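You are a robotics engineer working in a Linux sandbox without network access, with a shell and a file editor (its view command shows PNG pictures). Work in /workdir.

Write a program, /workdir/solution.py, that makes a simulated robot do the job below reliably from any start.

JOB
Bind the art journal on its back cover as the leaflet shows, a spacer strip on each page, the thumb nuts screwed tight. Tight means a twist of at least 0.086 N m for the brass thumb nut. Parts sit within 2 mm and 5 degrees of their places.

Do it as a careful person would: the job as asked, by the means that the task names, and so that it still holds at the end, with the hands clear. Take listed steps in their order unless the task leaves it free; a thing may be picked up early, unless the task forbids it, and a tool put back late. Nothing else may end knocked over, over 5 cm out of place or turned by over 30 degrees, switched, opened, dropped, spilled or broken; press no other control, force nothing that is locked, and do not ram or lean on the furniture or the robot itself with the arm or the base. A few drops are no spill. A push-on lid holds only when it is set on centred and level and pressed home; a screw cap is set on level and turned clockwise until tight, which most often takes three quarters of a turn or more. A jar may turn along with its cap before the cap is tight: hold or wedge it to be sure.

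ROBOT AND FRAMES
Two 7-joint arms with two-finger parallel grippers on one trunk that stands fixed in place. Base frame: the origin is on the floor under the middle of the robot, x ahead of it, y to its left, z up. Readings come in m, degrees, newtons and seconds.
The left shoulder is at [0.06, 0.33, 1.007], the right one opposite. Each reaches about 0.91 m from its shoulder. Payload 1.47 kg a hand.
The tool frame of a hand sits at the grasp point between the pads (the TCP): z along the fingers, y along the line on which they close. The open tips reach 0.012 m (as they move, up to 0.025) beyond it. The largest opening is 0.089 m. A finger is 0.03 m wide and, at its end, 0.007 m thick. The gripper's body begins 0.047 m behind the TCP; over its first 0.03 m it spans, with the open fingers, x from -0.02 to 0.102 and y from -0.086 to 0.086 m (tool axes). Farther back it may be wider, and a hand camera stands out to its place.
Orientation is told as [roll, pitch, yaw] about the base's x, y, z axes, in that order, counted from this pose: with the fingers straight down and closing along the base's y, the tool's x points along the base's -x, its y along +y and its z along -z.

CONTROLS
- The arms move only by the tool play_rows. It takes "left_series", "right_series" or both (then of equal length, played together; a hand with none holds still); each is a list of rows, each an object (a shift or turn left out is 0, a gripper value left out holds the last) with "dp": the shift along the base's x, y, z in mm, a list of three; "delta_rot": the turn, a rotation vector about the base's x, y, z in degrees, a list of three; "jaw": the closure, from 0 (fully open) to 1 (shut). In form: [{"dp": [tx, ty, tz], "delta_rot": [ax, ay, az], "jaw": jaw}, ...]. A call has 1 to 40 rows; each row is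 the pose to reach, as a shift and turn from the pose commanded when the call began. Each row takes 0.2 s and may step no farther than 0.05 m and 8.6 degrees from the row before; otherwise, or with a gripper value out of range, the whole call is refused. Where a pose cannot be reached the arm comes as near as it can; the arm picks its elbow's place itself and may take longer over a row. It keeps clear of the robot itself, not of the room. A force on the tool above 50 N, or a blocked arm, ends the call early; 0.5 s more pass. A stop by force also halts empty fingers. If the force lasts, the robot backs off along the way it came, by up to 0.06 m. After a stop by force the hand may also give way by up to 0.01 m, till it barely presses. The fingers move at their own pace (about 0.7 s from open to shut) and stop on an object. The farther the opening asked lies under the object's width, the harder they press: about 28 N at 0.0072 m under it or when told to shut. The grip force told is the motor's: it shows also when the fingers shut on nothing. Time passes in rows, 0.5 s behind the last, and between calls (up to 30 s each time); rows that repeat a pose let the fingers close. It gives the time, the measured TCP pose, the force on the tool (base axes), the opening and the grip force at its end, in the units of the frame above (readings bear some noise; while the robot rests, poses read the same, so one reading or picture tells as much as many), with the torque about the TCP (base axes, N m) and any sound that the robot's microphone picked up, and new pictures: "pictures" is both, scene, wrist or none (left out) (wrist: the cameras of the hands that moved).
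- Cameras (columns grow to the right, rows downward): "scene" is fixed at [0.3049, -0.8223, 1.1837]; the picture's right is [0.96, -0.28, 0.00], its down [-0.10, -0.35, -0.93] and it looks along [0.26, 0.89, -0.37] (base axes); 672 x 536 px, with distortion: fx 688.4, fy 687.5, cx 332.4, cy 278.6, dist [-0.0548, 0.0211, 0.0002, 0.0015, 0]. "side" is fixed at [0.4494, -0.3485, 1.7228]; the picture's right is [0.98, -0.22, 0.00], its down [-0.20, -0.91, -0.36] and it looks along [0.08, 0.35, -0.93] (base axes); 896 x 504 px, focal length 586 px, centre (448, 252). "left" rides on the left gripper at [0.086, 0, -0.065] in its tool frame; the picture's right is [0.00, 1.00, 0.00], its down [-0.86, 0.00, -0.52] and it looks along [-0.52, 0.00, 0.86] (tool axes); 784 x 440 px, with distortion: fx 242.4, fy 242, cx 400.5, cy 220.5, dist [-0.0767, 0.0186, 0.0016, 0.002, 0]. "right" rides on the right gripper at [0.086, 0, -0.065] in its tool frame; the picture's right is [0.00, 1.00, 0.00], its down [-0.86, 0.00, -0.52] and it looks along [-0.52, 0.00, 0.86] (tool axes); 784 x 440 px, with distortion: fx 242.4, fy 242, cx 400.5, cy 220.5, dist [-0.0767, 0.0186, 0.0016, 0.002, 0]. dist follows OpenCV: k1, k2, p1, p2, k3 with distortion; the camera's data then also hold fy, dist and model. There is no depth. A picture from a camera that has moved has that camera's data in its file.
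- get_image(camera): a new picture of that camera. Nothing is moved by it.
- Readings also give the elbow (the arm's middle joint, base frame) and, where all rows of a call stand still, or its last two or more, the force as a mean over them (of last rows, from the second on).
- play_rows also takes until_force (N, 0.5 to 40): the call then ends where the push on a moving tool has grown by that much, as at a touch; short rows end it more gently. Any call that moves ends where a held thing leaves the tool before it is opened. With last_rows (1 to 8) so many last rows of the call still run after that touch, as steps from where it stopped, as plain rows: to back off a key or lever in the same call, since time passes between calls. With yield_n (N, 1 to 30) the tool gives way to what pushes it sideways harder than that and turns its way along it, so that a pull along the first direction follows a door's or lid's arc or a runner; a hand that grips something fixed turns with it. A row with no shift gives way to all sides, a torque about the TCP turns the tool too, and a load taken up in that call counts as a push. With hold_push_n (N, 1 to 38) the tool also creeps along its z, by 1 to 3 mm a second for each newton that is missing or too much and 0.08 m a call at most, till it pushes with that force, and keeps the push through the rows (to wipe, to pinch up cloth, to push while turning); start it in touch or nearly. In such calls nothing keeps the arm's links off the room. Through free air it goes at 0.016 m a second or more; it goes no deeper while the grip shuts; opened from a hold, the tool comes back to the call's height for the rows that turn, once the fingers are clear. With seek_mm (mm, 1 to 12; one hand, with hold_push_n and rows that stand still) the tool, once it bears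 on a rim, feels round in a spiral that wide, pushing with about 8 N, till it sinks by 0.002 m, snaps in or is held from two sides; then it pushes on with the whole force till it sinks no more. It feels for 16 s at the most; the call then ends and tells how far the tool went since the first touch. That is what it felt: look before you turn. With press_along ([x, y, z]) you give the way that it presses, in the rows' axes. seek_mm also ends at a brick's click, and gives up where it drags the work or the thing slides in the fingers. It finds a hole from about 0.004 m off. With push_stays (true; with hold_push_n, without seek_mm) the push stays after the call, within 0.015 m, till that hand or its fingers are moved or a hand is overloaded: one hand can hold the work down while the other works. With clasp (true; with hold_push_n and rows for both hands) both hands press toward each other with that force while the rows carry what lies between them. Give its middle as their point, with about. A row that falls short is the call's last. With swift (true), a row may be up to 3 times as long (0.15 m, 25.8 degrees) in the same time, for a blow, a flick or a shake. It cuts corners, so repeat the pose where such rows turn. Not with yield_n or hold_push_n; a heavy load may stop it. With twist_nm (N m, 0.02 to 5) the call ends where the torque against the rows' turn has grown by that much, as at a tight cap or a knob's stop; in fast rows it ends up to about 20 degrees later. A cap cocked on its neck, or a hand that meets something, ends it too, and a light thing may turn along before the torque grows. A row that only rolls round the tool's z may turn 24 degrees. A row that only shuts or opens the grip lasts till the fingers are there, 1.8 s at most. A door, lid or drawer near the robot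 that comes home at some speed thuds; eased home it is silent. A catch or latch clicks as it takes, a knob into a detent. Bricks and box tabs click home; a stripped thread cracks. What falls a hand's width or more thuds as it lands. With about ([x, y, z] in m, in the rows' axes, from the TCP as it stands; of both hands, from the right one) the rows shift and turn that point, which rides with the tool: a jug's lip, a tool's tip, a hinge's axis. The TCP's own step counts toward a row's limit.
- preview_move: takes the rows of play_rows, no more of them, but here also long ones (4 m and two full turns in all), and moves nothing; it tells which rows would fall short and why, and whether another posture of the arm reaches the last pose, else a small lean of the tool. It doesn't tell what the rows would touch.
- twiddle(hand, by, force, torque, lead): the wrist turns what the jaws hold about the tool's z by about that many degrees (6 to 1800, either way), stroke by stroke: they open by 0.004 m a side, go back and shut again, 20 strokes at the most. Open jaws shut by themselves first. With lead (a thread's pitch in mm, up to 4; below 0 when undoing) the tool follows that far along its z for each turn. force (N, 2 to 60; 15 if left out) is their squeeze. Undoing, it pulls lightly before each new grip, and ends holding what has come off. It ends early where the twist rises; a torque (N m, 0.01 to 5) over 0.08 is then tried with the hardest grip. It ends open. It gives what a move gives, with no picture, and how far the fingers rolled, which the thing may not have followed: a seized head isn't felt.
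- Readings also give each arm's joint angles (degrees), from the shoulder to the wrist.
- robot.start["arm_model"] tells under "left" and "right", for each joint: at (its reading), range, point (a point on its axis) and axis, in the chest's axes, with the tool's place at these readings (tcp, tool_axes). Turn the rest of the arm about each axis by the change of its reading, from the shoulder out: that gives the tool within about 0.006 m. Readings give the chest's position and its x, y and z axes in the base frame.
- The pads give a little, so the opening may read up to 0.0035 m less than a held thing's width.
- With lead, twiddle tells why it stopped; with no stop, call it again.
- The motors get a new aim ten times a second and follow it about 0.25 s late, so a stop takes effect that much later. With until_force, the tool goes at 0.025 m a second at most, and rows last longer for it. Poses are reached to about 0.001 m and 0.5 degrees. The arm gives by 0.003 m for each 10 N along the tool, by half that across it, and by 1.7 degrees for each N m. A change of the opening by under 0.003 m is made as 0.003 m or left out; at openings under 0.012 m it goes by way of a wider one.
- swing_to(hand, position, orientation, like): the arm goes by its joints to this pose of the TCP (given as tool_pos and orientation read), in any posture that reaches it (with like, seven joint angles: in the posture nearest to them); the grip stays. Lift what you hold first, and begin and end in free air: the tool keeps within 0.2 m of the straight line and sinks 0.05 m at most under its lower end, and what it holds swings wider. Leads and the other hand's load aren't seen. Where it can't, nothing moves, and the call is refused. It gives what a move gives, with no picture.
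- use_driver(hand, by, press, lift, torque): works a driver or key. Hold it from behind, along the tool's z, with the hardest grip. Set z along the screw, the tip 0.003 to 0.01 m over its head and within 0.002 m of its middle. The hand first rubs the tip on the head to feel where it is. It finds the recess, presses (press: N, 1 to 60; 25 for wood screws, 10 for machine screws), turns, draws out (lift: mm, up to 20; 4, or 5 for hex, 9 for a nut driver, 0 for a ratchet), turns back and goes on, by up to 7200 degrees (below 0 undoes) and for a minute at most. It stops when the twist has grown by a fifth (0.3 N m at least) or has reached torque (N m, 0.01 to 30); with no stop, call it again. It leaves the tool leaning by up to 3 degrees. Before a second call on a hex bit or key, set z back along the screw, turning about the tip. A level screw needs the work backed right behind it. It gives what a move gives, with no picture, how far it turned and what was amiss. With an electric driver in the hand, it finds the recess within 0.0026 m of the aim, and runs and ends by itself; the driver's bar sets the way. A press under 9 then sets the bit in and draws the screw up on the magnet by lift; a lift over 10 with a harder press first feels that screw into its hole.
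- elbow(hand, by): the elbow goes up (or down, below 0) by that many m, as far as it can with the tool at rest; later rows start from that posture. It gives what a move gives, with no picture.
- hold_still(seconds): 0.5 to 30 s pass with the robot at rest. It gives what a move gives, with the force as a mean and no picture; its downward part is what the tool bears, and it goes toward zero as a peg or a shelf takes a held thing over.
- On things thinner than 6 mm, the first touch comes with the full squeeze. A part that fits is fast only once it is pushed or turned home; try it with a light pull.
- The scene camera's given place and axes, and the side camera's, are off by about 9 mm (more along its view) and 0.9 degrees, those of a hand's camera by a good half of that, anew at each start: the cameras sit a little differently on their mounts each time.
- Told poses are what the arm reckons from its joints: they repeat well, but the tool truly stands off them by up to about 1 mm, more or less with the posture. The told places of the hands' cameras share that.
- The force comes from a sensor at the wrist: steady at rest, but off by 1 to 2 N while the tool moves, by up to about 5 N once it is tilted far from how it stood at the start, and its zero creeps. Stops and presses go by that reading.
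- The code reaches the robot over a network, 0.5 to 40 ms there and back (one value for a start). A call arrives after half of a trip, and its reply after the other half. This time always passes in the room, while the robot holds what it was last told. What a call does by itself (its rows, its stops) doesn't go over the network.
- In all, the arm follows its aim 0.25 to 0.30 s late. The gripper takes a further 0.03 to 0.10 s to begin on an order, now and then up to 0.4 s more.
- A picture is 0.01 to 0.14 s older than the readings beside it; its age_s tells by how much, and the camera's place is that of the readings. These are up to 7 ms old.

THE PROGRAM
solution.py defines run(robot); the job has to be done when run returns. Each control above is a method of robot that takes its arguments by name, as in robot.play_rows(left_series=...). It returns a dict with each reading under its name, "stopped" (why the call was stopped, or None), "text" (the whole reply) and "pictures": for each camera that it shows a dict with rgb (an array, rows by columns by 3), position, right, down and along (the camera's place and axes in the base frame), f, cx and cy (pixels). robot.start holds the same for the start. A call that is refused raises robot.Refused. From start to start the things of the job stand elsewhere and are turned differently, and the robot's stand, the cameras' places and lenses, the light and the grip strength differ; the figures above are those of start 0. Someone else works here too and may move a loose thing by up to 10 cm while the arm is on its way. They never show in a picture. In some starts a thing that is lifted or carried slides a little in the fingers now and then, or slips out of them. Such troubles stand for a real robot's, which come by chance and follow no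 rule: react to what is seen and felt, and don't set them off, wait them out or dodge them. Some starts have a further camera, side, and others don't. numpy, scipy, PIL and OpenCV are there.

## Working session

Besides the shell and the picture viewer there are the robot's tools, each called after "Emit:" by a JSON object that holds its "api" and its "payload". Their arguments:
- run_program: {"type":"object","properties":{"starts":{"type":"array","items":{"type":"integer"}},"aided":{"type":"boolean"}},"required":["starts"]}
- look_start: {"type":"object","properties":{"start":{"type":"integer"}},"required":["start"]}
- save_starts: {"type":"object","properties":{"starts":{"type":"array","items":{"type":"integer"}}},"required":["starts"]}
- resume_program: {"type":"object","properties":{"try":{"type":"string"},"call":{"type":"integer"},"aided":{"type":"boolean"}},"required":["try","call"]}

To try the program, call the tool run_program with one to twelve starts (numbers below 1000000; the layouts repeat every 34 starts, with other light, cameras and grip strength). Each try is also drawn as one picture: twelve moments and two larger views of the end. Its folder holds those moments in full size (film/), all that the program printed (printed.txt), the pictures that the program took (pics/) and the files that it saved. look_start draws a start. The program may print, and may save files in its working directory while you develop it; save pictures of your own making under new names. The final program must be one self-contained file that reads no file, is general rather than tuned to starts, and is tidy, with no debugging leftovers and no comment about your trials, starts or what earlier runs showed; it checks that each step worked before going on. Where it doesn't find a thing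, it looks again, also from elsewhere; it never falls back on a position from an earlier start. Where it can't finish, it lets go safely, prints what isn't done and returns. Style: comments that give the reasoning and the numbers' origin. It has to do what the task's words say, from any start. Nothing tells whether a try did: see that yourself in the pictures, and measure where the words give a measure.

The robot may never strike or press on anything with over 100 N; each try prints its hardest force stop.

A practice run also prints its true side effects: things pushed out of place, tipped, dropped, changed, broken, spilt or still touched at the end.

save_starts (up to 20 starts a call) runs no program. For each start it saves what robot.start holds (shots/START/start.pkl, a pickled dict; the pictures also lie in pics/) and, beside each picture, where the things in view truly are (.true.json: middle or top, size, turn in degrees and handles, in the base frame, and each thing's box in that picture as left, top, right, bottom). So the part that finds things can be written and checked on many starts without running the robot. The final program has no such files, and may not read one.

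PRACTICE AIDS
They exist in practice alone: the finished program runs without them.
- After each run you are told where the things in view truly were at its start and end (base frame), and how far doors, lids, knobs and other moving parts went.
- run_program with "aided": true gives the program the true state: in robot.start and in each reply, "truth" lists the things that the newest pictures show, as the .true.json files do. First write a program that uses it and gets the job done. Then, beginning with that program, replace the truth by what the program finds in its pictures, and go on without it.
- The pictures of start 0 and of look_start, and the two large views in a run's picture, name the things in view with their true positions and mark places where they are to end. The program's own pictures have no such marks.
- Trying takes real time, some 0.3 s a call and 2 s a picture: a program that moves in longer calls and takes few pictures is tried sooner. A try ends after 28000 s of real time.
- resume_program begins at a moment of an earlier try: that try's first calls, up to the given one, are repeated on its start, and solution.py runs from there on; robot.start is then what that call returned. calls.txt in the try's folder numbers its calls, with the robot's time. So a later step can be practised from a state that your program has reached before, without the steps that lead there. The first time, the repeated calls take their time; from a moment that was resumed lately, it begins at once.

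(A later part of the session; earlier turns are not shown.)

```bash
cd /workdir; cat src/head.py src/geometry.py src/kit.py src/gripper.py
```

```text
"""Binds the art journal as its leaflet shows: on the back cover's two posts go the blue, yellow, green
and pink pages with a spacer strip on each, then the front cover, two washers and two thumb nuts.

1. The fixed cameras give the bench roughly. Each hand then looks over its half of it, finds from its
   own pictures how its camera really sits, and the parts are found by their colours and outlines.
2. Each part is measured again from close by, pinched across its width, measured once more between the
   fingers, and lowered over the posts by touch. A picture or a touch shows that it lies as it should.
3. Each nut is felt onto its post and turned down in strokes until the wrist feels it tight.

A part that has slipped or been moved is looked for, pushed clear if the fingers have no room, and taken anew.
"""
from collections import namedtuple
from functools import cache, cached_property
from itertools import combinations, product

import cv2
import numpy as np
from scipy.ndimage import binary_fill_holes
from scipy.optimize import least_squares, linprog
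from scipy.spatial.transform import Rotation as Rot
# ---------------------------------------------------------------------------------------------
# Poses are 4 x 4 matrices in the base frame; lengths in m, angles in degrees.
# ---------------------------------------------------------------------------------------------
X, Y, Z = np.eye(3)


def unit(v):
    return v / np.maximum(np.linalg.norm(v, axis=-1, keepdims=True), 1e-12)


def wrap(degrees):
    return (degrees + 180.0) % 360.0 - 180.0


def azimuth(v):
    return np.degrees(np.arctan2(v[..., 1], v[..., 0]))


def ramp(value, zero, one):
    return np.clip((value - zero) / (one - zero), 0.0, 1.0)


def shift(*xyz):
    pose = np.eye(4)
    pose[:3, 3] = np.ravel(xyz)
    return pose


def turn(axis, degrees=1.0):
    pose = np.eye(4)
    pose[:3, :3] = cv2.Rodrigues(np.radians(np.multiply(axis, float(degrees))))[0]
    return pose


def turn_between(start, end):
    return Rot.from_matrix(end[:3, :3] @ start[:3, :3].T).as_rotvec(degrees=True)


def apply(pose, points):
    return points @ pose[:3, :3].T + pose[:3, 3]


def invert(pose):
    return np.linalg.inv(pose)


def tilt(pose):
    return np.degrees(np.arccos(np.clip(pose[2, 2], -1, 1)))


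def level(pose):
    return shift(pose[:3, 3]) @ turn(Z, azimuth(pose[:3, 0]))


def unrolled(pose):
    """The pose turned about its x until its y is level."""
    return pose @ turn(X, -np.degrees(np.arctan2(pose[2, 1], pose[2, 2])))


def distance(a, b):
    return np.linalg.norm(a[:3, 3] - b[:3, 3])


def placed(poses, points):
    """The points under each of many poses."""
    return np.einsum("nij,mj->nmi", poses[:, :3, :3], points) + poses[:, None, :3, 3]


def circle(radius, z, count=48):
    angles = np.linspace(0, 2 * np.pi, count, endpoint=False)
    return np.c_[radius * np.cos(angles), radius * np.sin(angles), np.full(count, z)]


def corners_of(length, width, height, is_round=False):
    if is_round:
        return np.r_[circle(width / 2, height), circle(width / 2, 0)]
    return np.array(list(product((-0.5, 0.5), (-0.5, 0.5), (0, 1)))) * (length, width, height)
# ---------------------------------------------------------------------------------------------
# The kit. Sizes are the parts' own, in m. A part's frame sits at the middle of its underside,
# x along its length, y toward the spine, z up; `spine` is how far its holes lie off the middle.
# A tint is (log red/green, log blue/green, log green) against the pale board in the same picture,
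# which cancels light and colour cast; the bounds are drawn halfway to the next colour on the table.
# ---------------------------------------------------------------------------------------------
Kind = namedtuple("Kind", "name length width thick spine tint round")
BACK = Kind("back cover", 0.126, 0.058, 0.003, 0.019, ((-0.52, -0.21), (0.5, 1.05), (-4, -0.7)), False)
FRONT = BACK._replace(name="front cover")
BLUE = Kind("blue page", 0.120, 0.055, 0.0023, 0.0185, ((-3, -0.5), (0.42, 3), (-3, 1)), False)
YELLOW = BLUE._replace(name="yellow page", tint=((-0.25, 0.28), (-6, -0.55), (-1.6, 1)))
GREEN = BLUE._replace(name="green page", tint=((-3, -0.25), (-0.9, -0.05), (-3, 1)))
PINK = BLUE._replace(name="pink page", tint=((0.2, 3), (0.33, 3), (-3, 1)))
STRIP = Kind("spacer strip", 0.120, 0.015, 0.003, 0.0, ((0.075, 0.25), (-0.09, 0.13), (-2.2, -0.15)), False)
WASHER = Kind("washer", 0.019, 0.019, 0.003, 0.0, ((-0.28, -0.055), (0.11, 0.45), (-1.3, 1)), True)
NUT = Kind("thumb nut", 0.018, 0.018, 0.010, 0.0, ((-0.25, 0.8), (-3, -0.3), (-3, 1)), True)
PAGES = (BLUE, YELLOW, GREEN, PINK)
GOLD = ((-0.22, 0.18), (-3, -0.3), (-3, 1))    # a nut's top; its wall mirrors the reddish wood
PALE = ((-0.08, 0.065), (-0.11, 0.12), (-1.2, 0.4))   # the boards, as against the orange table

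# The leaflet's steps 2 to 12, from the back cover up.
STEPS = (BLUE, STRIP, YELLOW, STRIP, GREEN, STRIP, PINK, STRIP, FRONT, WASHER, WASHER, NUT, NUT)

HOLE = 0.006          # the holes' diameter; the posts are 5 mm thick and 3.2 mm at the tip
POSTS = (-0.042, 0.042)
POST_TOP = 0.038      # above the back cover's underside
SHOULDER = 0.0295     # here the thin threaded tip ends in a flat step
CHAMFER = 0.00045     # on a washer's rim
NUT_SINKS = 0.003     # a nut slips this far over the tip before its thread begins
PITCH = 0.0008
ART = 0.003           # the collage on a page and the dome on a nut stand this much higher at most
REST = 0.008          # the parts and the back cover lie this high above the board, on small rests
BOARD = 0.009         # the board's thickness
LEAFLET = (0.420, 0.297)   # A3
# ---------------------------------------------------------------------------------------------
# The hands. A hand's pose is thought of as the bearing of its camera from the TCP (0 is away
# from the robot) with the fingers straight down, followed by a lean about a level axis.
# ---------------------------------------------------------------------------------------------
WIDEST = 0.089
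DOWN = turn(X, 180)          # fingers down, camera at bearing 0
TOLD_ZERO = turn(Y, 180)     # the pose that orientations are told from


def tip_length(opening):
    """How far the fingertips reach beyond the TCP (found by touch): they swing on a linkage."""
    return np.interp(opening, [0, 0.018, 0.036, 0.055, 0.071, 0.089], [0.0245, 0.0254, 0.0247, 0.0222, 0.0187, 0.0124])


def hand_bodies(opening):
    """Corners of the convex bodies that a hand's own camera sees, in the tool frame:
    the pads, the ribs on their backs, the links and the palm."""
    tip, half = tip_length(opening), opening / 2
    pad = list(product((-0.015, 0.015), (half, half + 0.0065), (tip, tip - 0.038)))
    rib = list(product((-0.010, 0.010), (half + 0.0065, half + 0.014), (tip - 0.008, tip - 0.038)))
    link = [(x, y, z) for x in (-0.014, 0.014)
            for y, z in ((half + 0.004, tip - 0.035), (half + 0.022, tip - 0.040), (0.012, -0.065), (0.066 + 0.45 * half, -0.065))]
    palm = [(x * wide, y, z) for x in (-1, 1) for y in (-0.055, 0.055) for wide, z in ((0.026, -0.047), (0.031, -0.07))]
    return [np.array(body) * (1, side, 1) for body in (pad, rib, link) for side in (1, -1)] + [np.array(palm)]


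@cache
def hand_points(opening):
    """Points about 5 mm apart on those bodies, on the camera, on the box at the hand's back and on the wrist."""
    boxes = [((0.070, 0.104), (-0.015, 0.015), (-0.047, -0.082)), ((-0.063, -0.03), (-0.02, 0.02), (-0.075, -0.115))]
    points = np.vstack([np.linspace(a, b, 2 + int(np.linalg.norm(a - b) / 0.005))
                        for body in hand_bodies(opening) + [np.array(list(product(*box))) for box in boxes]
                        for a, b in combinations(body, 2) if np.sum(abs(a - b) > 1e-6) <= 2])
    wrist = [circle(0.045, z, 16) for z in np.linspace(-0.10, -0.28, 7)]
    return np.vstack([points[np.unique(np.round(points / 0.003), axis=0, return_index=True)[1]], *wrist])


def hand_pose(position, bearing, lean=(0, 0, 0)):
    return shift(position) @ turn(lean) @ turn(Z, bearing) @ DOWN


def bearing_and_lean(pose):
    lean = unit(np.cross(-Z, pose[:3, 2])) * (180 - tilt(pose))
    return azimuth((turn(-lean) @ pose)[:3, 0]), lean


def glide(start, end, step=0.04):
    """Poses along the straight way, `step` m and 8 degrees apart at most (a row may take 50 mm and 8.6).

    The camera never swings through bearing 180, where the last joint has its stop.
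    """
    a, b = (np.r_[pose[:3, 3], np.hstack(bearing_and_lean(pose))] for pose in (start, end))
    count = max(np.linalg.norm((b - a)[:3]) / step, (abs(b[3] - a[3]) + np.linalg.norm((b - a)[4:])) / 8, 1)
    return [hand_pose(v[:3], v[3], v[4:]) for v in np.linspace(a, b, int(np.ceil(count)) + 1)[1:]]


class Hand:
    def __init__(self, robot, name):
        self.robot, self.name, self.reading = robot, name, robot.start
        self.side = 1 if name == "left" else -1
        arm = robot.start["arm_model"][name]
        shoulder, elbow, wrist = (np.array(arm["point"][joint]) for joint in (0, 3, 4))
        self.shoulder = shoulder + robot.start["chest position"]
        self.arm_length = np.linalg.norm(elbow - shoulder) + np.linalg.norm(wrist - elbow)
        along = self.measured[:3, 2]
        self.wrist_behind = (arm["tcp"] - wrist) @ along
        self.wrist_beside = np.linalg.norm(np.cross(arm["tcp"] - wrist, along))
        self.aim, self.readings_taken = self.measured, 1
        self.opening = WIDEST
        self.mount, self.board_tint = np.zeros(6), None
        # Out of the other arm's way: at shoulder height, a forearm ahead and a little outward.
        self.parking = hand_pose(self.shoulder + (0.45, 0.16 * self.side, 0), -90 * self.side)

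    def read(self, key):
        return np.array(self.reading[f"{self.name}_{key}"])

    @property
    def measured(self):
        pose = shift(self.read("tool_pos"))
        pose[:3, :3] = Rot.from_euler("xyz", self.read("orientation"), degrees=True).as_matrix()
        return pose @ TOLD_ZERO

    @property
    def bearing(self):
        return bearing_and_lean(self.aim)[0]

    def holds(self, kind):
        """Whether the jaws, told to grip, stand as wide as this part. The pads give by up to 3.5 mm,
        and a page that is held askew is narrower still."""
        less = 0.006 if kind.width > 0.03 else 0.0035
        return self.opening < kind.width - 0.005 and -less < self.read("gripper_width") - kind.width < 0.002

    def unfold(self):
        """Go to the parking place with the elbow up and the joints in the middle of their ranges.
        From a posture with the elbow out, the first joint meets its stop on the way across the bench."""
        angles = Rot.from_matrix((self.parking @ TOLD_ZERO)[:3, :3]).as_euler("xyz", degrees=True)
        self.reading = self.robot.swing_to(hand=self.name, position=list(self.parking[:3, 3]), orientation=list(angles),
                                           like=[0, 0, 0, 100, 0, 80, -90])
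        self.follow(self.parking, self.reading["stopped"])

    def spare_reach(self, pose):
        """By how many m the arm is longer than this pose needs; below 0 it falls short.

        The wrist joint can lie anywhere on a circle round the tool's axis. A pose with the camera
        within 40 degrees of facing the shoulder is too near the last joint's stop and counts as out of reach.
        """
        outward = pose[:3, 3] - self.shoulder
        bearing = bearing_and_lean(pose)[0]
        if abs(bearing - azimuth(outward)) > 140 or abs(bearing) > 170:
            return -1.0
        along = outward @ pose[:3, 2] - self.wrist_behind
        across = np.linalg.norm(np.cross(outward, pose[:3, 2])) - self.wrist_beside
        return self.arm_length - np.hypot(along, across)

    def play(self, poses, opening=None, **options):
        """Go through the poses, a row each. Returns why the arm was stopped, or None."""
        for first in range(0, len(poses), 40):
            chunk = poses[first:first + 40]
            rows = [{"dp": list(1000 * (pose[:3, 3] - self.aim[:3, 3])), "delta_rot": list(turn_between(self.aim, pose))}
                    for pose in chunk]
            if opening is not None:
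                self.opening = min(opening, WIDEST)
                rows[0]["jaw"] = 1 - self.opening / WIDEST
            self.reading = self.robot.play_rows(**{f"{self.name}_series": rows}, **options)
            self.follow(chunk[-1], self.reading["stopped"])
            if self.reading["stopped"] or distance(self.aim, chunk[-1]) > 0.01:
                return self.reading["stopped"] or "it fell short"
        return None

    def follow(self, goal, stopped):
        """Keep track of the commanded pose, which the rows count from and no reading tells.

        A move ends some 0.4 mm off it at random, so readings are averaged in; where the robot
        itself has changed the aim, the average starts anew.
        """
        measured = self.measured
        off, turned = measured[:3, 3] - goal[:3, 3], turn_between(goal, measured)
        astray = stopped or np.linalg.norm(off) > 0.0025 or np.linalg.norm(turned) > 1.5
        self.readings_taken = 1 if astray else min(self.readings_taken + 1, 8)
        self.aim = turn(turned / self.readings_taken) @ goal
        self.aim[:3, 3] = goal[:3, 3] + off / self.readings_taken

    def move(self, pose, opening=None, step=0.04, **options):
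        return self.play(glide(self.aim, pose, step), opening, **options)

    def rise(self, by, **options):
        return self.move(shift(0, 0, by) @ self.aim, **options)

    def sink(self, pose):
        """Go down to a pose until something is touched, slowly enough to stop within a mm. Returns the height left."""
        self.move(pose, step=0.0015, until_force=3)
        return self.measured[2, 3] - pose[2, 3]

    def seek(self, goal):
        """From a touch above the goal, let the robot feel round for a hole and follow it down. Returns the height left.
        If the part were free already, it would feel round at the bottom instead; so it first has to bear a push."""
        light = self.read("wrist_force")[2]
        self.rise(-0.002)
        if self.read("wrist_force")[2] > light + 1:
            self.play([self.aim] * 2, hold_push_n=3, seek_mm=2.5, press_along=[0, 0, -1])
            self.follow(self.measured, True)
        return self.sink(shift(0, 0, goal[2, 3] - self.aim[2, 3]) @ self.aim)

    def rub_down(self, goal, enough, widths):
        """Sink toward the goal; while more than `enough` is left, spiral out from the touch and in again, so wide
        each time, to find a hole too shallow for seek(). The arm gives 0.3 mm for each N, so this presses with 3 to 5 N.
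        The book is dragged along within its 1.5 mm of play, which counts against the width. Returns the height left."""
        height = self.sink(goal)
        touch = shift(0, 0, height) @ goal
        for width in widths:
            if height > enough:
                self.play([shift(width * out * np.cos(0.9 * row), width * out * np.sin(0.9 * row), -0.0009 - 0.0007 * out) @ touch
                           for row, out in enumerate(1 - abs(np.linspace(-0.9, 1, 40)))], until_force=9)
                height = self.sink(goal)
        return height

    def set_jaws(self, opening):
        return self.play([self.aim] * 2, opening)

    def grip(self, kind):
        """Shut on a part with full force, which the jaws have from 7.2 mm under its width. On a wide part they
        are sent no farther: if one pad missed it, the other would shove it along. Tells whether they hold it."""
        self.set_jaws(kind.width - 0.009 if kind.width > 0.03 else 0.0)
        return self.holds(kind)

    def view(self, picture):
        bodies = [apply(self.measured, body) for body in hand_bodies(self.read("gripper_width"))]
        return View(picture, bodies, self.mount, self.board_tint)

    def rest(self):
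        self.reading = self.robot.hold_still(seconds=0.5)

    def look(self):
        """A picture with the arm at rest: pictures are older than the pose told with them."""
        self.rest()
        return self.view(self.robot.get_image(camera=self.name)["pictures"][self.name])
```

```bash
cd /workdir; cat src/plan.py
```

```text
# ---------------------------------------------------------------------------------------------
# Choosing a grasp. The pads pinch a part across its width. The far parts lie beyond the reach of
# an upright hand, so the hand may roll about the line on which it closes: the pads then stay flat
# on the part's edges, and the wrist comes some 5 mm nearer to the shoulder for each degree.
# ---------------------------------------------------------------------------------------------
APPROACH = 0.007   # the jaws come down this much wider than the part, which is seen to about 1 mm
PUSHING = 0.002    # their opening while they push a part; shut on nothing, they would press on each other
RUN_UP = 0.005     # they come down this far behind the part that they push


class Grip:
    """A way to hold a kind of part: the point `spot` of the pads' lower edge lies under the point
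    `offset` of the part's middle line, and the hand is rolled and pitched about it."""

    def __init__(self, kind, roll, spot=0.0, offset=0.0, pitch=0.0):
        self.kind, self.offset = kind, offset
        self.roll = roll
        spot -= 0.0003 * roll   # of a rolled pad, the low end does the holding
        # The pads' lowest corner goes 7.8 mm under the part's top: a slide of 4 mm does not lose it
        # then, and the rests leave that much room. A rolled pad overlaps less, so it gets 1 mm more.
        corner = (0.015 + np.sign(roll) * spot) * abs(np.sin(np.radians(roll)))
        self.below = -0.002 if kind is NUT else 0.0078 - kind.thick + min(0.00004 * abs(roll), 0.001) - corner
        self.pose = (shift(offset, 0, -self.below) @ turn(X, pitch) @ turn(Y, -roll) @ DOWN
                     @ shift(-spot, 0, -tip_length(kind.width)))
        self.opening = kind.width + APPROACH
        # Where the pads get hold: of a long edge 3 mm from their low corners, of a round part at the spot.
        along = np.clip(-0.012 * np.sign(roll), spot - (kind.length - kind.width) / 2, spot + (kind.length - kind.width) / 2)
        self.holding = np.array([(along, side * kind.width / 2, tip_length(kind.width)) for side in (1, -1)])
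        # Leaning counts against a grip, the more so with the camera on the low side.
        self.handicap = max(roll, -1.5 * roll) + 1500 * abs(spot) + 500 * abs(offset) + 10 * abs(pitch)


@cache
def grips(kind, rough):
    """The grips for a kind. To be moved only, a sheet need not be held true: the hand may then take it
    by its very end, and pitch, which adds 4 mm of reach a degree."""
    if kind.round:
        return [Grip(kind, roll, spot) for roll in range(-24, 37, 4) for spot in np.arange(-0.009, 0.013, 0.003)
                if abs(spot - 0.0003 * roll) < (0.0101 if kind is NUT else 0.0126)]
    offsets = [mm / 1000 for mm in (0, 10, 20, 30) + (45,) * rough if mm == 0 or kind.length > kind.width]
    return [Grip(kind, roll, 0.0, offset, pitch) for roll in range(-12, 45, 4)
            for offset in np.union1d(offsets, np.negative(offsets)) for pitch in (0,) + (-4, 4, -7, 7) * rough]


def is_aslant(kind, pose):
    """Whether a part tilts too much to go over the posts as it is."""
    return tilt(pose) > (12 if kind.round else 3)


def steepness(pose):
    """By how many degrees a sheet rises across its width, toward its spine."""
    return np.degrees(np.arcsin(pose[2, 1]))


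def as_gripped(kind, pose):
    """The shape and pose that a part has for the pads. Of a sheet that lies aslant they meet the outermost
    edges, as of a narrower one at the height of its lower edge; a washer they take by its level diameter.
    A sheet that is held over 16 degrees askew may flip up, so the hand follows a steep one but for 12."""
    if not is_aslant(kind, pose):
        return kind, level(pose)
    along = unit(pose[:3, 2] * (1, 1, 0)) if kind.round else pose[:3, 0]
    across = unit(np.cross(Z, along))
    frame = shift(apply(pose, kind.thick / 2 * Z))
    frame[:3, :3] = np.transpose([along, across, np.cross(along, across)])
    if kind.round:
        return kind._replace(round=False), frame @ shift(0, 0, -kind.thick / 2)
    frame = frame @ turn(X, np.sign(steepness(pose)) * max(abs(steepness(pose)) - 12, 0))
    _, side, low = apply(invert(frame) @ pose, corners_of(kind.length, kind.width, kind.thick)).min(axis=0)
    return kind._replace(width=round(-2 * side, 3)), frame @ shift(0, 0, low)


def overlap_of(kind, pose, grip, hand_pose):
    """How far the shallower pad reaches under the top of a part at this pose."""
    return kind.thick - apply(invert(pose) @ hand_pose, grip.holding)[:, 2].max()


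def strain(hand, pose, room, opening):
    """How awkward it is to work at this pose from above, in degrees of lean; infinite if it cannot be done."""
    points = hand_points(opening)
    spare = hand.spare_reach(room.cruising(pose, points))
    gap = room.sideroom(apply(pose, points)) if spare > 0.003 else 0.0
    if gap < 0.004:
        return np.inf
    twisted = abs(bearing_and_lean(pose)[0] + 90 * hand.side)   # the wrist is at ease with the camera facing inward
    return 6 * ramp(spare, 0.015, 0.003) + 30 * ramp(gap, 0.014, 0.004) + 0.03 * twisted


Grasp = namedtuple("Grasp", "hand grip facing seat cost")
Push = namedtuple("Push", "hand pose by on_ground cost")


class Planner:
    """Ways to get at one part among the others. `near` is the hand that is at work."""

    def __init__(self, hands, near, room, parts, part):
        self.hands, self.near, self.room, self.parts, self.part = hands, near, room, parts, part
        # The things around: as they are, grown by how well their places are known, and by a gap that is comfortable.
        self.bare, self.tight, self.roomy = (room.heights(parts, part, margin) for margin in (0.0, 0.0015, 0.007))

    def raised(self, heights, pose, grip):
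        points = np.vstack([hand_points(grip.opening), hand_points(grip.kind.width)])
        return max(0.0, 0.001 - self.room.above(heights, apply(pose, points)).min())

    def settled(self, grasp):
        """The hand's pose for a grasp, raised as far as the things around need it."""
        pose = as_gripped(self.part.kind, self.part.pose)[1] @ turn(Z, grasp.facing) @ grasp.grip.pose
        return shift(0, 0, self.raised(self.tight, pose, grasp.grip)) @ pose

    def grasp(self, place, seat=None, rough=False):
        """The least awkward way to take the part from a place and to bring it to a seat, or None."""
        part = self.part
        kind, lying = as_gripped(part.kind, place)
        facings = range(-180, 180, 15 if kind.round else 180)
        options = []
        for hand, grip in product(self.hands, grips(kind, rough)):
            takes, sets = ({facing: strain(hand, pose @ turn(Z, facing) @ grip.pose, self.room, grip.opening) if pose is not None else 0
                            for facing in facings} for pose in (lying, seat))
            if kind is NUT:   # it has to be turned at once, clockwise
                sets = {facing: max(sets[wrap(facing - by)] for by in range(0, 61, 15)) for facing in facings}
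            for facing in facings:
                seated = facing if kind.spine else min(sets, key=sets.get)
                cost = grip.handicap + takes[facing] + sets[seated] + (0 if hand is self.near else 6)
                if np.isfinite(cost):
                    options.append(Grasp(hand, grip, facing, None if seat is None else seat @ turn(Z, seated - facing), cost))
        best = None
        for option in sorted(options, key=lambda option: option.cost):
            if best and option.cost > best.cost:
                break
            pose = lying @ turn(Z, option.facing) @ option.grip.pose
            needed = self.raised(self.tight, pose, option.grip)
            overlap = overlap_of(part.kind, place, option.grip, shift(0, 0, needed) @ pose)
            askew = np.degrees(np.arcsin(abs(pose[:3, 1] @ place[:3, 2])))
            if overlap < -0.001 or askew > 16.5:   # heights are seen to about 1 mm
                continue
            wished = self.raised(self.roomy, pose, option.grip)
            cost = option.cost + 8000 * needed + 2000 * min(wished - needed, 0.006) + 70 * ramp(overlap, 0.002, 0.0)
            cost += 70 * ramp(abs(steepness(place)), 17, 40) * (not part.kind.round)
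            cost += 40 * sum(distance(pose, miss) < 0.012 and pose[:3, 1] @ miss[:3, 1] > 0.85 for miss in part.missed)
            if not best or cost < best.cost:
                best = option._replace(cost=cost)
        return best

    def resting(self, pose):
        """How the part comes to lie at the place of this pose: on the lowest plane that clears all that is under it."""
        kind, flat = self.part.kind, level(pose)
        under = np.vstack([outline(kind, grown, 200) for grown in np.arange(-0.001, -kind.width / 2, -0.003)]) * (1, 1, 0)
        gaps = self.room.above(self.bare, apply(flat, under))
        gaps[gaps < -0.002 - apply(pose, under)[:, 2].max() + flat[2, 3]] = REST   # it cannot climb
        up, along, across = linprog([1, 0, 0], -np.c_[np.ones(len(under)), under[:, :2]], gaps, bounds=(None, None)).x
        return flat @ shift(0, 0, up) @ turn(np.degrees(np.arctan([across, -along, 0])))

    def free_way(self, way):
        """How many mm, up to 80, the part can slide this way before its rim meets something."""
        part, room = self.part, self.room
        rim = apply(part.pose, outline(part.kind, -0.004 if part.kind.round else -0.0015, 200) * (1, 1, 0))   # a round one glances off
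        sunk = np.minimum(room.above(self.bare, rim), 0.0) - 0.0015   # what it already lies on is no obstacle
        for mm in range(0, 80, 2):
            moved = rim + way * (mm + 2) / 1000
            if (room.above(self.bare, moved) < sunk).any() or room.sideroom(moved) < min(room.sideroom(rim), 0.005):
                return mm
        return 80

    def pushers(self, by):
        """The ways to shift the part so, with the tips of the nearly shut fingers behind its edge."""
        kind, room, way = self.part.kind, self.room, unit(by)
        along = turn(Z, azimuth(way))
        rim = apply(invert(along) @ self.part.pose, outline(kind, 0, 400))
        with_part = room.heights(self.parts, None, 0.0015)
        path = np.linspace(0, by + RUN_UP * way, 2 + int(np.linalg.norm(by) / 0.005))
        for facing, roll in product(range(0, 360, 90), range(-24, 37, 8)):
            turned = turn(Z, facing) @ turn(Y, -roll) @ DOWN
            if turned[0, 2] > 0.01:   # fingers that slant forward would ride up on the part
                continue
            points = apply(turned, hand_points(PUSHING))
            lowest = points[points[:, 2] < points[:, 2].min() + 0.0002]
            leading = lowest[lowest[:, 0] > lowest[:, 0].max() - 0.0005]
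            # A push a little off the middle turns a part by a few degrees only.
            tips = np.ptp(leading[:, 1])
            for aside in np.linspace(-1, 1, 7) * (0.45 * tips if kind.round else tips / 2 + min(np.ptp(rim[:, 1]) / 4, 0.01)):
                met = rim[abs(rim[:, 1] - rim[:, 1].mean() - aside) < tips / 2 + 0.001]
                behind, _, height = met[met[:, 0] < met[:, 0].min() + 0.001].mean(axis=0)
                # The tips go as low as they can, to keep up with a part that drops off what it leans on.
                pose = along @ shift((behind - RUN_UP, rim[:, 1].mean() + aside, height - 0.025) - leading.mean(axis=0)) @ turned
                start = apply(pose, hand_points(PUSHING))
                swept = (start[start[:, 2] < room.level + 0.05] + path[:, None]).reshape(-1, 3)
                ground, beside, needed, wished = (0.001 - room.above(*pair).min() for pair in
                                                  ((self.tight, start), (with_part, start), (self.tight, swept), (self.roomy, swept)))
                needed = max(needed, beside, 0.0)
                overlap = 0.025 + kind.thick / 2 - needed
                pose = shift(0, 0, needed) @ pose
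                cost = abs(roll) + 1000 * abs(aside) + 10 * (tips < 0.01)
                cost += 2000 * np.clip(wished - needed, 0, 0.006) + 70 * ramp(overlap, 0.002, 0.0)
                for hand in self.hands if overlap > 0 else []:
                    effort = max(strain(hand, shift(step) @ pose, room, PUSHING) for step in path[[0, -1]])
                    yield Push(hand, pose, by, ground > needed - 0.0005, cost + effort + (0 if hand is self.near else 6))

    def push(self):
        """The Push after which the part is taken best, or None."""
        part, options = self.part, []
        for way in circle(1, 0, 8 if part.kind.round else 4) @ level(part.pose)[:3, :3].T:
            for mm in np.setdiff1d(np.minimum((6, 12, 18, 26, 40, 60, 80), self.free_way(way)), (0, 2)):
                place = shift(way * mm / 1000) @ part.pose
                push = min(self.pushers(way * mm / 1000), key=lambda push: push.cost, default=None)
                if push is None or np.isinf(push.cost):
                    break
                grasp = self.grasp(self.resting(place), rough=True)
                ahead, across, _ = apply(invert(self.room.bench), place[:3, 3])
                # With no grasp in sight, the nearer to the robot the better; but it is not to leave the board.
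                cost = push.cost + (grasp.cost + 0.3 * mm if grasp else 400 + 500 * ahead - mm)
                cost += 5000 * (max(-0.12 - ahead, 0) + max(abs(across) - 0.29, 0))
                cost += 150 * sum(np.linalg.norm(place[:3, 3] - aim) < 0.012 for aim in part.aimed_at)
                options.append(push._replace(cost=cost))
        return min(options, key=lambda push: push.cost, default=None)


def is_threaded(kind, pose, seat):
    """Whether a part seen at this pose has its holes on the posts, at whatever height. The book has 2 mm of play
    and may have been nudged: a flat sheet below the tips would have to be 10 mm off to lie beside a post."""
    holes = np.array([(x, kind.spine, 0) for x in ((0,) if kind.round else POSTS)])
    seen = apply(invert(seat) @ pose, holes)
    low = not (kind.round or is_aslant(kind, pose)) and pose[2, 3] < seat[2, 3] + 0.004
    return np.linalg.norm((seen[:, None] - holes)[..., :2], axis=2).min(axis=1).max() < (0.008 if low else 0.0045)


def choose_stance(hand, room, spot, facings):
    """The easiest pose in which the hand has the lowest edge of its fingertips on a spot, given as a level pose."""
    def cost(stance):
        roll, pose = stance
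        effort = abs(roll) + 0.05 * abs(bearing_and_lean(pose)[0] - hand.bearing)
        return effort + strain(hand, pose, room, NUT.width + 0.012)

    return min(((roll, spot @ turn(Z, facing) @ turn(Y, -roll) @ DOWN @ shift(0.013 * np.sign(roll), 0, -tip_length(0.01)))
                for roll in range(-24, 37, 4) for facing in facings), key=cost)[1]


def choose_stroke(hand, room, nut):
    """The grip, the facing and the sweep (degrees) of the longest stroke that can turn a nut on its post."""
    facings = np.arange(-180, 181, 10)
    best = (-np.inf,)
    for roll in range(-24, 25, 4):
        grip = Grip(NUT, roll)
        free = [np.isfinite(strain(hand, nut @ turn(Z, facing) @ grip.pose, room, NUT.width + 0.010)) for facing in facings]
        sweep = 0
        for facing, here, before in zip(facings[1:], free[1:], free):
            sweep = sweep + 10 if here and before else 0
            best = max(best, (min(sweep, 200) - 3 * abs(roll), grip, facing, min(sweep, 200)), key=lambda option: option[0])
    return best[1:]


def stroke(axis, grip, degrees, step=8, press=0.0006):
    """The poses of a hand that turns a nut clockwise. It follows the thread, and `press` m more: 2 N to make it bite."""
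    return [axis @ shift(0, 0, -press - PITCH * by / 360) @ turn(Z, -by) @ grip
            for by in np.linspace(0, degrees, int(np.ceil(degrees / step)) + 1)[1:]]
```

```bash
cd /workdir; sed -n 1,270p src/job.py
```

```text
# ---------------------------------------------------------------------------------------------
# The job.
# ---------------------------------------------------------------------------------------------
# Places from which the left hand looks over its half of the bench (the right one mirrors them):
# TCP from the bench's middle, bearing, lean. The wide spread of bearings settles the camera's mount.
LOOKOUTS = (((-0.07, 0.16, 0.17), -120, (0, -12)), ((-0.04, 0.20, 0.115), -135, (0, 0)),
            ((-0.06, 0.15, 0.115), -90, (0, 0)), ((-0.06, 0.23, 0.115), -60, (-18, 0)),
            ((-0.06, 0.20, 0.115), 0, (0, -18)), ((-0.06, 0.20, 0.115), 90, (0, 0)))
ASIDES = ((0, 0, 0), (-0.01, 0.09, 0.01), (-0.03, -0.08, 0.03))   # their shifts for a second and a third round
# Where a part is tried on the posts, in turn. A hole has 1.4 mm of play on a tip, and the aim is good to about 1 mm.
PECKS = 0.001 * np.array([(0, 0), (0, 2), (0, -2), (1.7, 1), (-1.7, -1), (1.7, -1), (-1.7, 1)])
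# Twists in N m. The wrist's sensor wavers by some 0.03 while it turns, and the pads slip on a nut at 0.15 to 0.22.
SNUG = 0.125   # shows that a nut has come down
TIGHT = 0.18   # the last turn: twice what is asked


class Setback(Exception):
    """Something did not come off; looking again may mend it."""


class Job:
    def __init__(self, robot):
        self.robot = robot
        self.hands = [Hand(robot, "right"), Hand(robot, "left")]
        self.hand = None      # the hand that is over the bench
        self.hold = None      # the pose, in its tool frame, of what it holds
        self.book_seen_by = None   # the hand that has measured the book since it was last touched
        self.room = None
        self.loose, self.stack = [], []

    # ----- Finding the things -----

    def first_look(self):
        pictures = self.robot.start["pictures"]
        views = [View(pictures[name]) for name in ("scene", "side") if name in pictures]
        views += [hand.view(pictures[hand.name]) for hand in self.hands]
        for hand in self.hands:
            hand.unfold()
        for bearing in (-90, -20, None):
            bench = find_bench(views)
            if bench is not None or bearing is None:
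                return bench
            for hand in self.hands:
                hand.move(hand_pose(hand.shoulder + (0.42, -0.12 * hand.side, 0.03), bearing * hand.side))
                views.append(hand.look())
                hand.move(hand.parking)

    def look_round(self, hand, middle, aside):
        self.call(hand)
        views = []
        for place, bearing, (roll, pitch) in LOOKOUTS:
            place = middle + np.multiply(np.add(place, aside), (1, hand.side, 1))
            hand.move(hand_pose(place, bearing * hand.side, (roll * hand.side, pitch, 0)), WIDEST)
            views.append(hand.look())
        return views

    def survey(self):
        bench = self.first_look()
        if bench is None:
            raise Setback("the kit was not found")
        views, spots = {hand: [] for hand in self.hands}, {}
        for aside in ASIDES:
            for hand in self.hands:
                views[hand] += self.look_round(hand, bench[:3, 3], aside)
                if hand not in spots and (calibrated := calibrate(views[hand])):
                    hand.mount, spots[hand] = calibrated
                    hand.board_tint = np.median([view.find_board_tint() for view in views[hand]], axis=0)
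                    for view in views[hand]:
                        view.remount(hand.mount)
                        view.board = hand.board_tint
            if len(spots) == 2 and self.take_stock(sum(views.values(), []), np.vstack(list(spots.values())), bench):
                return
        raise Setback("not all of the kit was found")

    def take_stock(self, views, spots, bench):
        plane = shift(*bench[:2, 3], find_level(spots, bench)) @ turn(Z, -90)
        score, pose = search(views, BACK, plane, (0.1, 0.1), swing=45, cell=0.002)[0]
        pose = level(fit_outline(views, BACK, pose, (0.003, 0.003, 0.0005, 0.1, 0.1, 2)).pose)
        back, bench = Part(BACK, spine_side(views, BACK, pose)), pose @ turn(Z, 90)
        leaflet = find_leaflet(spots, bench)
        self.stack, self.loose = [back], []
        for kind in dict.fromkeys(STEPS):
            drops = (REST, REST + BOARD) if kind is NUT else (0.0,)
            found = find_parts(views, kind, bench, self.stack + self.loose, drops)[:STEPS.count(kind)]
            self.loose += [Part(kind, spine_side(views, kind, self.refined(views, kind, pose))) for _, pose in found]
        if score < 0.3 or leaflet is None or len(self.loose) < len(STEPS):
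            return False
        self.room = Room(views, bench, leaflet)
        return True

    @staticmethod
    def refined(views, kind, pose):
        showing = [view for view in views if view.share(kind.tint, apply(pose, circle(kind.width / 3, kind.thick))) > 0.2]
        near = sorted(showing or views, key=lambda view: np.linalg.norm(view.origin - pose[:3, 3]))[:4]
        fit = fit_outline(near, kind, pose, (0.004, 0.004, 0.004, 0.1, 0.1, 2))
        return level(fit.pose) if is_sure(fit) else pose

    def others(self, part):
        return [other for other in self.stack + self.loose if other is not part]

    def look_at(self, point, bearing, height):
        """A view of a place, from as nearly above it as the arm at work can get."""
        hand = self.hand
        easy = apply(self.room.bench, np.array([-0.12, 0.15 * hand.side, height]))
        poses = [hand_pose(place, bearing) for place in np.linspace((*point[:2], easy[2]), easy, 30)]
        self.travel(next((pose for pose in poses if np.isfinite(strain(hand, pose, self.room, WIDEST))), poses[-1]), WIDEST)
        return hand.look()

    def call_to(self, point):
        """Have a hand at work that gets to this place: the one on its side, unless it lies near the middle."""
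        across = apply(invert(self.room.bench), point)[1]
        self.call(self.hand if self.hand and across * self.hand.side > -0.06 else self.hands[int(across > 0)])

    def look_about(self, point):
        """Views of a place from three sides."""
        self.call_to(point)
        return [self.look_at(point, bearing, 0.09) for bearing in np.copysign(90, self.hand.bearing) * np.array([1, 0, -1])]

    def find(self, part):
        """Look for a lost part where it was last known to be, and then all over the bench."""
        kind, bench = part.kind, self.room.bench
        twins = [other for other in self.others(part) if other.kind is kind and (kind.round or other in self.loose)]
        for aside in (None, *ASIDES):
            places = [part.pose]
            if aside is not None:
                views = sum((self.look_round(hand, bench[:3, 3], aside) for hand in self.hands), [])
                places = [pose for _, pose in find_parts(views, kind, bench, twins, (0.0, REST, REST + BOARD))[:2]]
            for place in places:
                views = self.look_about(place[:3, 3])
                for view in views:
                    view.hide([apply(twin.pose, body_of(kind)) for twin in twins])
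                pose = see_astray(views, kind, shift(*place[:2, 3], self.room.level))
                if pose is not None:
                    part.pose, part.lost = spine_side(views, kind, pose), False
                    return
        raise Setback(f"the {kind.name} cannot be found")

    def locate(self, part, views):
        """Measure a loose part in close views, before it is taken."""
        pose = see_near(views, part.kind, part.pose)
        if pose is None:
            part.lost = True
            raise Setback(f"the {part.kind.name} is not where it was")
        before, part.pose = part.pose, spine_side(views, part.kind, pose)
        if distance(before, part.pose) > 0.008 or before[:3, 0] @ part.pose[:3, 0] < 0:
            raise Setback(f"the {part.kind.name} lies otherwise than it did")

    def fit_book(self, views, moved):
        """Measure the book by its top sheets, given a guess of how it has moved. Tells whether they lie as they should."""
        sheets = [part for part in self.stack if not part.kind.round]
        # A strip is too narrow to tell its own height, so the page under it comes first.
        sheets = sheets[-2:] if sheets[-1].kind is STRIP else sheets[-1:]
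        places, sure = [], False
        for sheet, slack in zip(sheets, (0.002, 0.001)):
            fit = see_stacked(views, sheet.kind, moved @ sheet.pose, slack)
            sure = shows(views, sheet.kind, fit) and tilt(fit.pose) < 4
            if sure:
                moved = level(fit.pose) @ invert(sheet.pose)
                places.append(moved @ self.stack[0].pose)
        if sure:
            moved = level(np.mean(places, axis=0)) @ invert(self.stack[0].pose)
            for part in self.stack:
                part.pose = moved @ part.pose
        self.book_seen_by = self.hand if sure else None
        return sure

    def see_book(self):
        """Measure the book with the hand that is to work on it: it has play in its brackets, and each arm has
        its own small errors. One view confuses farther with lower, so there are two, about a quarter turn apart."""
        hand = self.hand
        views = [hand.look(), self.look_at(self.stack[0].pose[:3, 3], 0 if abs(hand.bearing) > 45 else -90 * hand.side, 0.07)]
        return self.fit_book(views, np.eye(4))

    def find_book(self):
        """Look for a book that has been nudged, from three sides. Failing that too, it is taken to lie
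        where it last did: the posts are felt for in any case."""
        sheet = [part for part in self.stack if part.kind.spine][-1]
        views = self.look_about(sheet.pose[:3, 3])
        _, place = search(views, sheet.kind, sheet.pose, (0.04, 0.04), swing=15)[0]
        for hidden in np.linspace(0, STRIP.width, 4):   # a strip may hide the page's spine
            if self.fit_book(views, place @ shift(0, hidden, 0) @ invert(sheet.pose)):
                return

    def seat(self, kind, post):
        """Where the next part is to lie."""
        height = sum(part.kind.thick for part in self.stack if not part.kind.round) + (WASHER.thick if kind is NUT else 0)
        return self.stack[0].pose @ shift(post, BACK.spine - kind.spine, height)

    def free_places(self, part):
        """Where a part can be laid down, the nearest to the robot first: on empty rests or, if it is round, between them."""
        kinds = (STRIP,) if part.kind is STRIP else (*PAGES, FRONT)
        homes = [other.home for other in self.stack + self.loose if other.kind in kinds]
        free = [home for home in homes if not any(covers(kinds[-1], home, other.pose[:3, 3], 0.012) for other in self.others(part))]
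        return [home @ shift(0, 0, -REST * part.kind.round) @ turn(Z, half)
                for home in sorted(free, key=lambda home: home[0, 3]) for half in (0, 180)]

    # ----- Moving about -----

    def call(self, hand):
        """One hand works at a time; the other waits out of its way."""
        if self.hand is not hand:
            self.park()
        self.hand = hand

    def park(self):
        if self.hand:
            if self.room:
                self.travel(self.hand.parking, WIDEST)
            self.hand.move(self.hand.parking, WIDEST)
            self.hand = None

    def travel(self, goal, opening=None, load=None):
        """Go up to cruising height and over to above the goal. `load` is the kind of part that is held."""
        hand = self.hand
        points = np.vstack([hand_points(hand.opening), hand_points(opening or hand.opening)]
                           + ([apply(self.hold, body_of(load))] if load else []))
        up = self.room.cruising(hand.aim, points, load)
        stopped = hand.move(up, step=0.015) if distance(up, hand.aim) > 0.002 else None
        stopped = stopped or hand.play(self.room.way(hand, goal, points, load), opening)
        if stopped:
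            raise Setback(f"the {hand.name} arm was stopped: {stopped}")

    # ----- Taking and laying down -----

    def planner(self, part):
        return Planner(self.hands, self.hand, self.room, self.stack + self.loose, part)

    def pick(self, part, grasp):
        """Look at the part from above and from close by, and take it."""
        hand, grip, kind, planner = grasp.hand, grasp.grip, part.kind, self.planner(part)
        self.travel(planner.settled(grasp), grip.opening)
        views = [hand.look()]
        self.locate(part, views)
        above = np.ptp(apply(part.pose, body_of(kind))[:, 2]) + 0.016
        hand.move(shift(0, 0, above) @ planner.settled(grasp), step=0.02)
        self.locate(part, views + [hand.look()])
        pose = planner.settled(grasp)
        part.missed.append(pose)
        part.lost = True
        # On a bare top the pads get hold only with their very tips, so they go on until they feel it,
        # to some 3 mm under the part.
        deeper = max(0.0, 0.0055 - overlap_of(kind, part.pose, grip, pose))
        if hand.sink(shift(0, 0, -deeper) @ pose) > 0.0055:
            raise Setback(f"the fingers met something beside the {kind.name}")
        if not hand.grip(grip.kind):
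            hand.set_jaws(grip.opening)
            raise Setback(f"the {kind.name} was not gripped")
        part.missed = []
        # The pads draw the part onto their middle line; along them it stays where it was seen.
        along, _, up = (grip.pose @ invert(hand.measured) @ as_gripped(kind, part.pose)[1])[:3, 3]
        self.hold = invert(grip.pose) @ shift(along, 0, up)

    def carry(self, part, goal):
        """Bring the held part to above the hand's goal."""
        try:
            self.travel(goal, load=part.kind)
        finally:
            part.pose = self.hand.measured @ self.hold

    def lay_down(self, part):
        """Lay the held part on the free place that is easiest to get at."""
        hand, opening = self.hand, part.kind.width + APPROACH
        places = [place @ turn(Z, by) for place in self.free_places(part) for by in range(0, 180, 15 if part.kind.round else 180)]
        place = min(places, key=lambda place: strain(hand, place @ invert(self.hold), self.room, opening) + 200 * place[0, 3])
        pose = place @ invert(self.hold)
        self.carry(part, pose)
        hand.move(shift(0, 0, 0.015) @ pose, step=0.015)
        hand.sink(shift(0, 0, -0.015) @ pose)
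        part.pose, part.lost = place, hand.read("gripper_width") < part.kind.width - 0.007
        self.let_go(opening)
```

```bash
cd /workdir; sed -n 270,530p src/job.py
```

```text
        self.let_go(opening)

    def let_go(self, opening):
        self.hold = None
        self.hand.set_jaws(opening)

    def relay(self, part):
        """Move a part that lies aslant, or too far off for a true grip, to where it can be taken well.
        If the pads have little or no room beside it, push it to where they have."""
        planner = self.planner(part)
        grasps = (planner.grasp(part.pose, place, rough=True) for place in self.free_places(part))
        grasp = planner.grasp(part.pose, rough=True) and next(filter(None, grasps), None)
        doubt = grasp.cost + 60 * len(part.missed) if grasp else np.inf
        push = planner.push() if doubt > 120 else None
        if push and push.cost < doubt - 50:
            self.push(part, push)
            raise Setback(f"the {part.kind.name} had to be pushed clear")
        if not grasp:
            part.lost = True
            raise Setback(f"the {part.kind.name} cannot be got at")
        self.call(grasp.hand)
        self.pick(part, grasp)
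        self.lay_down(part)

    def push(self, part, push):
        hand, way = push.hand, unit(push.by)
        self.call(hand)
        self.travel(push.pose, PUSHING)
        self.book_seen_by, part.missed, part.lost = None, [], True
        part.aimed_at.append(part.pose[:3, 3] + push.by)
        hand.move(shift(0, 0, np.ptp(apply(part.pose, body_of(part.kind))[:, 2]) + 0.015) @ push.pose, step=0.01)
        # The tips feel for the ground and glide just above it; 4 N stop them, short of the 6 that slide the board.
        deeper = 0.003 * push.on_ground
        if hand.sink(shift(0, 0, -deeper) @ push.pose) < deeper + 0.003:
            start = hand.aim
            for height in (0.0007, 0.0011, 0.0015):
                hand.rise(start[2, 3] + height - hand.aim[2, 3])
                if not hand.move(shift(push.by + RUN_UP * way + height * Z) @ start, step=0.004, until_force=4):
                    break
            part.pose = shift(hand.aim[:3, 3] - start[:3, 3] - RUN_UP * way) @ part.pose
            hand.move(shift(-0.003 * way) @ hand.aim)
        hand.rise(0.005, opening=0.012)

    # ----- The steps -----

    def bring(self, part, post):
        """Take a part and set it on its post or posts."""
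        def plan():
            hides_book = covers(BACK, self.stack[0].pose, part.pose[:3, 3], 0.02) and not part.kind.round
            if not (part.lost or is_aslant(part.kind, part.pose) or hides_book or len(part.missed) > 1):
                return self.planner(part).grasp(part.pose, seat)

        seat = self.seat(part.kind, post)
        grasp = plan()
        if not grasp:
            self.relay(part)
            grasp = plan()
        if not grasp:
            raise Setback(f"the {part.kind.name} cannot be brought to the book yet")
        self.call(grasp.hand)
        if self.book_seen_by is not grasp.hand:
            self.travel(grasp.seat @ turn(Z, grasp.facing) @ grasp.grip.pose, WIDEST)
            if not self.see_book():
                self.find_book()
                self.call(grasp.hand)
            grasp = grasp._replace(seat=self.seat(part.kind, post) @ invert(seat) @ grasp.seat)
        self.pick(part, grasp)
        self.book_seen_by = None
        (self.set_on if part.kind is NUT else self.thread)(part, grasp)

    def offer(self, part, grasp):
        """Hold the part over the posts and see how it lies in the fingers. Returns the hand's pose with it seated."""
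        hand, seat = self.hand, grasp.seat @ turn(Z, grasp.facing)
        self.carry(part, seat @ invert(self.hold))
        view = hand.look()
        if not hand.holds(part.kind):
            raise Setback(f"the {part.kind.name} slipped from the fingers")
        self.hold = invert(hand.measured) @ see_held(view, grasp.grip, hand.measured @ self.hold).pose
        if hand.spare_reach(seat @ invert(self.hold)) < 0.0005:
            raise Setback(f"the {part.kind.name} has slid in the fingers so that the arm falls short")
        return seat @ invert(self.hold)

    def thread(self, part, grasp):
        """Lower a sheet or a washer over the posts and let go of it on the stack."""
        hand, kind = self.hand, part.kind
        tips, shoulders = self.stack[0].pose[2, 3] - grasp.seat[2, 3] + np.array([POST_TOP, SHOULDER])
        seated = self.offer(part, grasp)
        # The fingertips reach below the part and land first; it slides the rest of the way by its own weight.
        landed = grasp.seat[2, 3] - apply(seated, hand_points(kind.width))[:, 2].min()
        for aside in PECKS:
            goal = shift(*aside, 0) @ seated
            hand.move(shift(0, 0, tips + 0.003) @ goal, step=0.01)
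            height = hand.sink(goal)
            if not hand.holds(kind):
                raise Setback(f"the {kind.name} slipped from the fingers")
            if height < (tips + max(shoulders, landed)) / 2:
                break
        else:
            raise Setback(f"the {kind.name} did not go over the posts")
        # A sheet has to get past the shoulders, where its holes have 0.5 mm of play, and on until a finger
        # is on the page beneath or on its collage: let go higher up, a page tips and jams.
        enough = min(landed + ART + 0.0025, max(shoulders - 0.0022, landed * (kind is STRIP) + 0.001))
        for _ in range(3):
            if height > enough and hand.holds(kind) and not kind.round:
                height = hand.seek(goal)
        part.pose, part.lost = grasp.seat, not hand.holds(kind)
        self.let_go(kind.width + 0.012)

    def press_spine(self, sheet):
        """Press a sheet that hangs on the posts down onto the stack, with the fingertips between its holes."""
        hand, kind = self.hand, sheet.kind
        goal = choose_stance(hand, self.room, sheet.pose @ shift(0, kind.spine, kind.thick - 0.003), (0, 180))
        self.travel(goal, PUSHING)
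        self.book_seen_by = None
        hand.move(shift(0, 0, self.room.level + POST_TOP + 0.012 - sheet.pose[2, 3]) @ goal, step=0.01)
        height = hand.sink(goal)
        for _ in range(4):
            if height > 0.0055:
                height = hand.seek(goal)
        hand.rise(0.005, opening=0.012)
        if height > 0.0055:
            sheet.lost = True
            raise Setback(f"the {kind.name} does not go down the posts")

    def press_home(self, washer):
        """A washer is let go above the post's shoulder and may hang on it, 2.3 mm too high. Feel its
        top against the cover with the fingertips astride the post, and rub it down if it does."""
        hand = self.hand
        goal = choose_stance(hand, self.room, shift(0, 0, -0.005) @ washer.pose, range(-180, 180, 15))
        self.travel(goal, WASHER.width + 0.012)
        hand.move(shift(0, 0, 0.013) @ goal, step=0.01)
        cover = hand.sink(goal)
        hand.rise(0.009)
        hand.set_jaws(0.010)
        height = hand.rub_down(goal, cover + WASHER.thick + 0.001, [0.0024] * 4) - cover
        if not WASHER.thick / 2 < height < WASHER.thick + 0.001:
            washer.lost = True
            raise Setback("the washer does not lie on the cover")

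    def set_on(self, nut, grasp):
        """Set a nut on its post and start it on its thread. It mirrors what is round it and the pads hide
        its sides, so how it lies in the fingers is felt rather than seen."""
        hand = self.hand
        tips = self.stack[0].pose[2, 3] + POST_TOP - grasp.seat[2, 3]
        sunk = shift(0, 0, tips - NUT_SINKS - 0.005) @ grasp.seat @ turn(Z, grasp.facing) @ invert(self.hold)
        self.carry(nut, sunk)
        # The nut sinks lower with its hole on the tip than with its rim.
        on_rim = shift(0.0055 * sunk[:3, 1]) @ sunk
        hand.move(shift(0, 0, NUT_SINKS + 0.012) @ on_rim, step=0.01)
        rim = hand.sink(on_rim)
        hand.rise(0.003)
        if not hand.holds(NUT):
            raise Setback("the nut slipped from the fingers")
        if rim < NUT_SINKS / 2:
            raise Setback("the nut did not meet its post")
        hand.move(shift(0, 0, rim + 0.003) @ sunk)
        if hand.rub_down(sunk, rim - NUT_SINKS / 2, (0.0024, 0.0034, 0.0044, 0.0034)) > rim - NUT_SINKS / 2 or not hand.holds(NUT):
            raise Setback("the nut did not go onto its post")
        axis = level(hand.measured @ self.hold)
        hand.play(stroke(axis, invert(axis) @ hand.aim, 60, press=0.001))
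        nut.pose, nut.lost = shift(*axis[:2, 3], grasp.seat[2, 3]), False
        self.let_go(NUT.width + 0.010)

    def tighten(self, nut):
        """Turn a nut down in strokes. It has come down when the twist stops a stroke, and then a slow turn twice over."""
        hand = self.hand
        grip, start, sweep = choose_stroke(hand, self.room, nut.pose)
        axis = shift(0, 0, 0.002) @ nut.pose   # halfway down its thread
        first = axis @ turn(Z, start) @ grip.pose
        self.travel(first, NUT.width + 0.010)
        nut.lost = True
        if hand.move(first, step=0.004, until_force=5):
            raise Setback("the fingers met something beside the nut")

        def turned():
            return max(bearing_and_lean(first)[0] - hand.bearing, 0.0)

        stops = 0
        for _ in range(0, 9 * 360, sweep):   # the thread has six turns
            if not hand.grip(NUT):
                hand.set_jaws(NUT.width + 0.010)
                raise Setback("the nut is not on its post")
            while stops < 3 and turned() < sweep - 16:
                grip = invert(axis) @ hand.aim
                poses = stroke(axis, grip, 16, step=2, press=0) if stops else stroke(axis, grip, sweep - turned())
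                stops = stops + 1 if hand.play(poses, twist_nm=SNUG) else 0
            if stops == 3:
                hand.play(stroke(axis, invert(axis) @ hand.aim, 16, step=2, press=0), twist_nm=TIGHT)
            hand.set_jaws(NUT.width + 0.010)
            if stops == 3:
                nut.lost = False
                return
            hand.play(stroke(axis, invert(axis) @ first, turned(), press=0)[-2::-1] + [first])
        raise Setback("the nut does not get tight")

    def add(self, kind, post):
        """Put a part of this kind on the stack: the one nearest to the book, so that none is
        carried over its like, and of two as near, the one on the side of the hand at work."""
        shoulder = (self.hand or self.hands[0]).shoulder
        part = min((part for part in self.loose if part.kind is kind),
                   key=lambda part: distance(part.pose, self.stack[0].pose) + 0.2 * np.linalg.norm(part.pose[:3, 3] - shoulder))
        for _ in range(16):
            try:
                self.place(part, post)
                self.loose.remove(part)
                self.stack.append(part)
                return
            except (Setback, self.robot.Refused) as setback:
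                print(f"Setback: {setback}")
                self.empty_hand(part)
        raise Setback(f"the {kind.name} could not be put on")

    def place(self, part, post):
        kind = part.kind
        if part.lost:
            self.find(part)
        seat = self.seat(kind, post)
        if is_threaded(kind, part.pose, seat):
            part.pose = shift(*part.pose[:2, 3], seat[2, 3]) if kind.round else seat
            if not kind.round:
                self.press_spine(part)
        else:
            self.bring(part, post)
            if not (kind.round or part.lost):
                self.travel(self.hand.aim, WIDEST)
                self.stack.append(part)
                part.lost = not self.see_book()
                self.stack.pop()
        if part.lost:
            raise Setback(f"the {kind.name} does not show flat on the book")
        if kind.round:
            (self.tighten if kind is NUT else self.press_home)(part)

    def empty_hand(self, part):
        """After a setback: lay down what is still held, and open the jaws."""
        hand = self.hand
        if self.hold is not None:
            hand.rest()   # the fingers may still be on their way
            if hand.read("gripper_width") > hand.opening + 0.002:
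                try:
                    return self.lay_down(part)
                except Setback as setback:
                    print(f"Setback: {setback}")
            self.let_go(part.kind.width + APPROACH)


def run(robot):
    job, done = Job(robot), 0
    try:
        job.survey()
        for kind in STEPS:
            job.add(kind, POSTS[done % 2] if kind.round else 0.0)
            done += 1
        print("The journal is bound.")
    except (Setback, robot.Refused) as trouble:
        print(f"Not done, since {trouble}. Still to be put on: {', '.join(kind.name for kind in STEPS[done:])}.")
    try:
        job.park()
    except (Setback, robot.Refused) as trouble:
        print(f"The hand is not back in its place, since {trouble}.")
```

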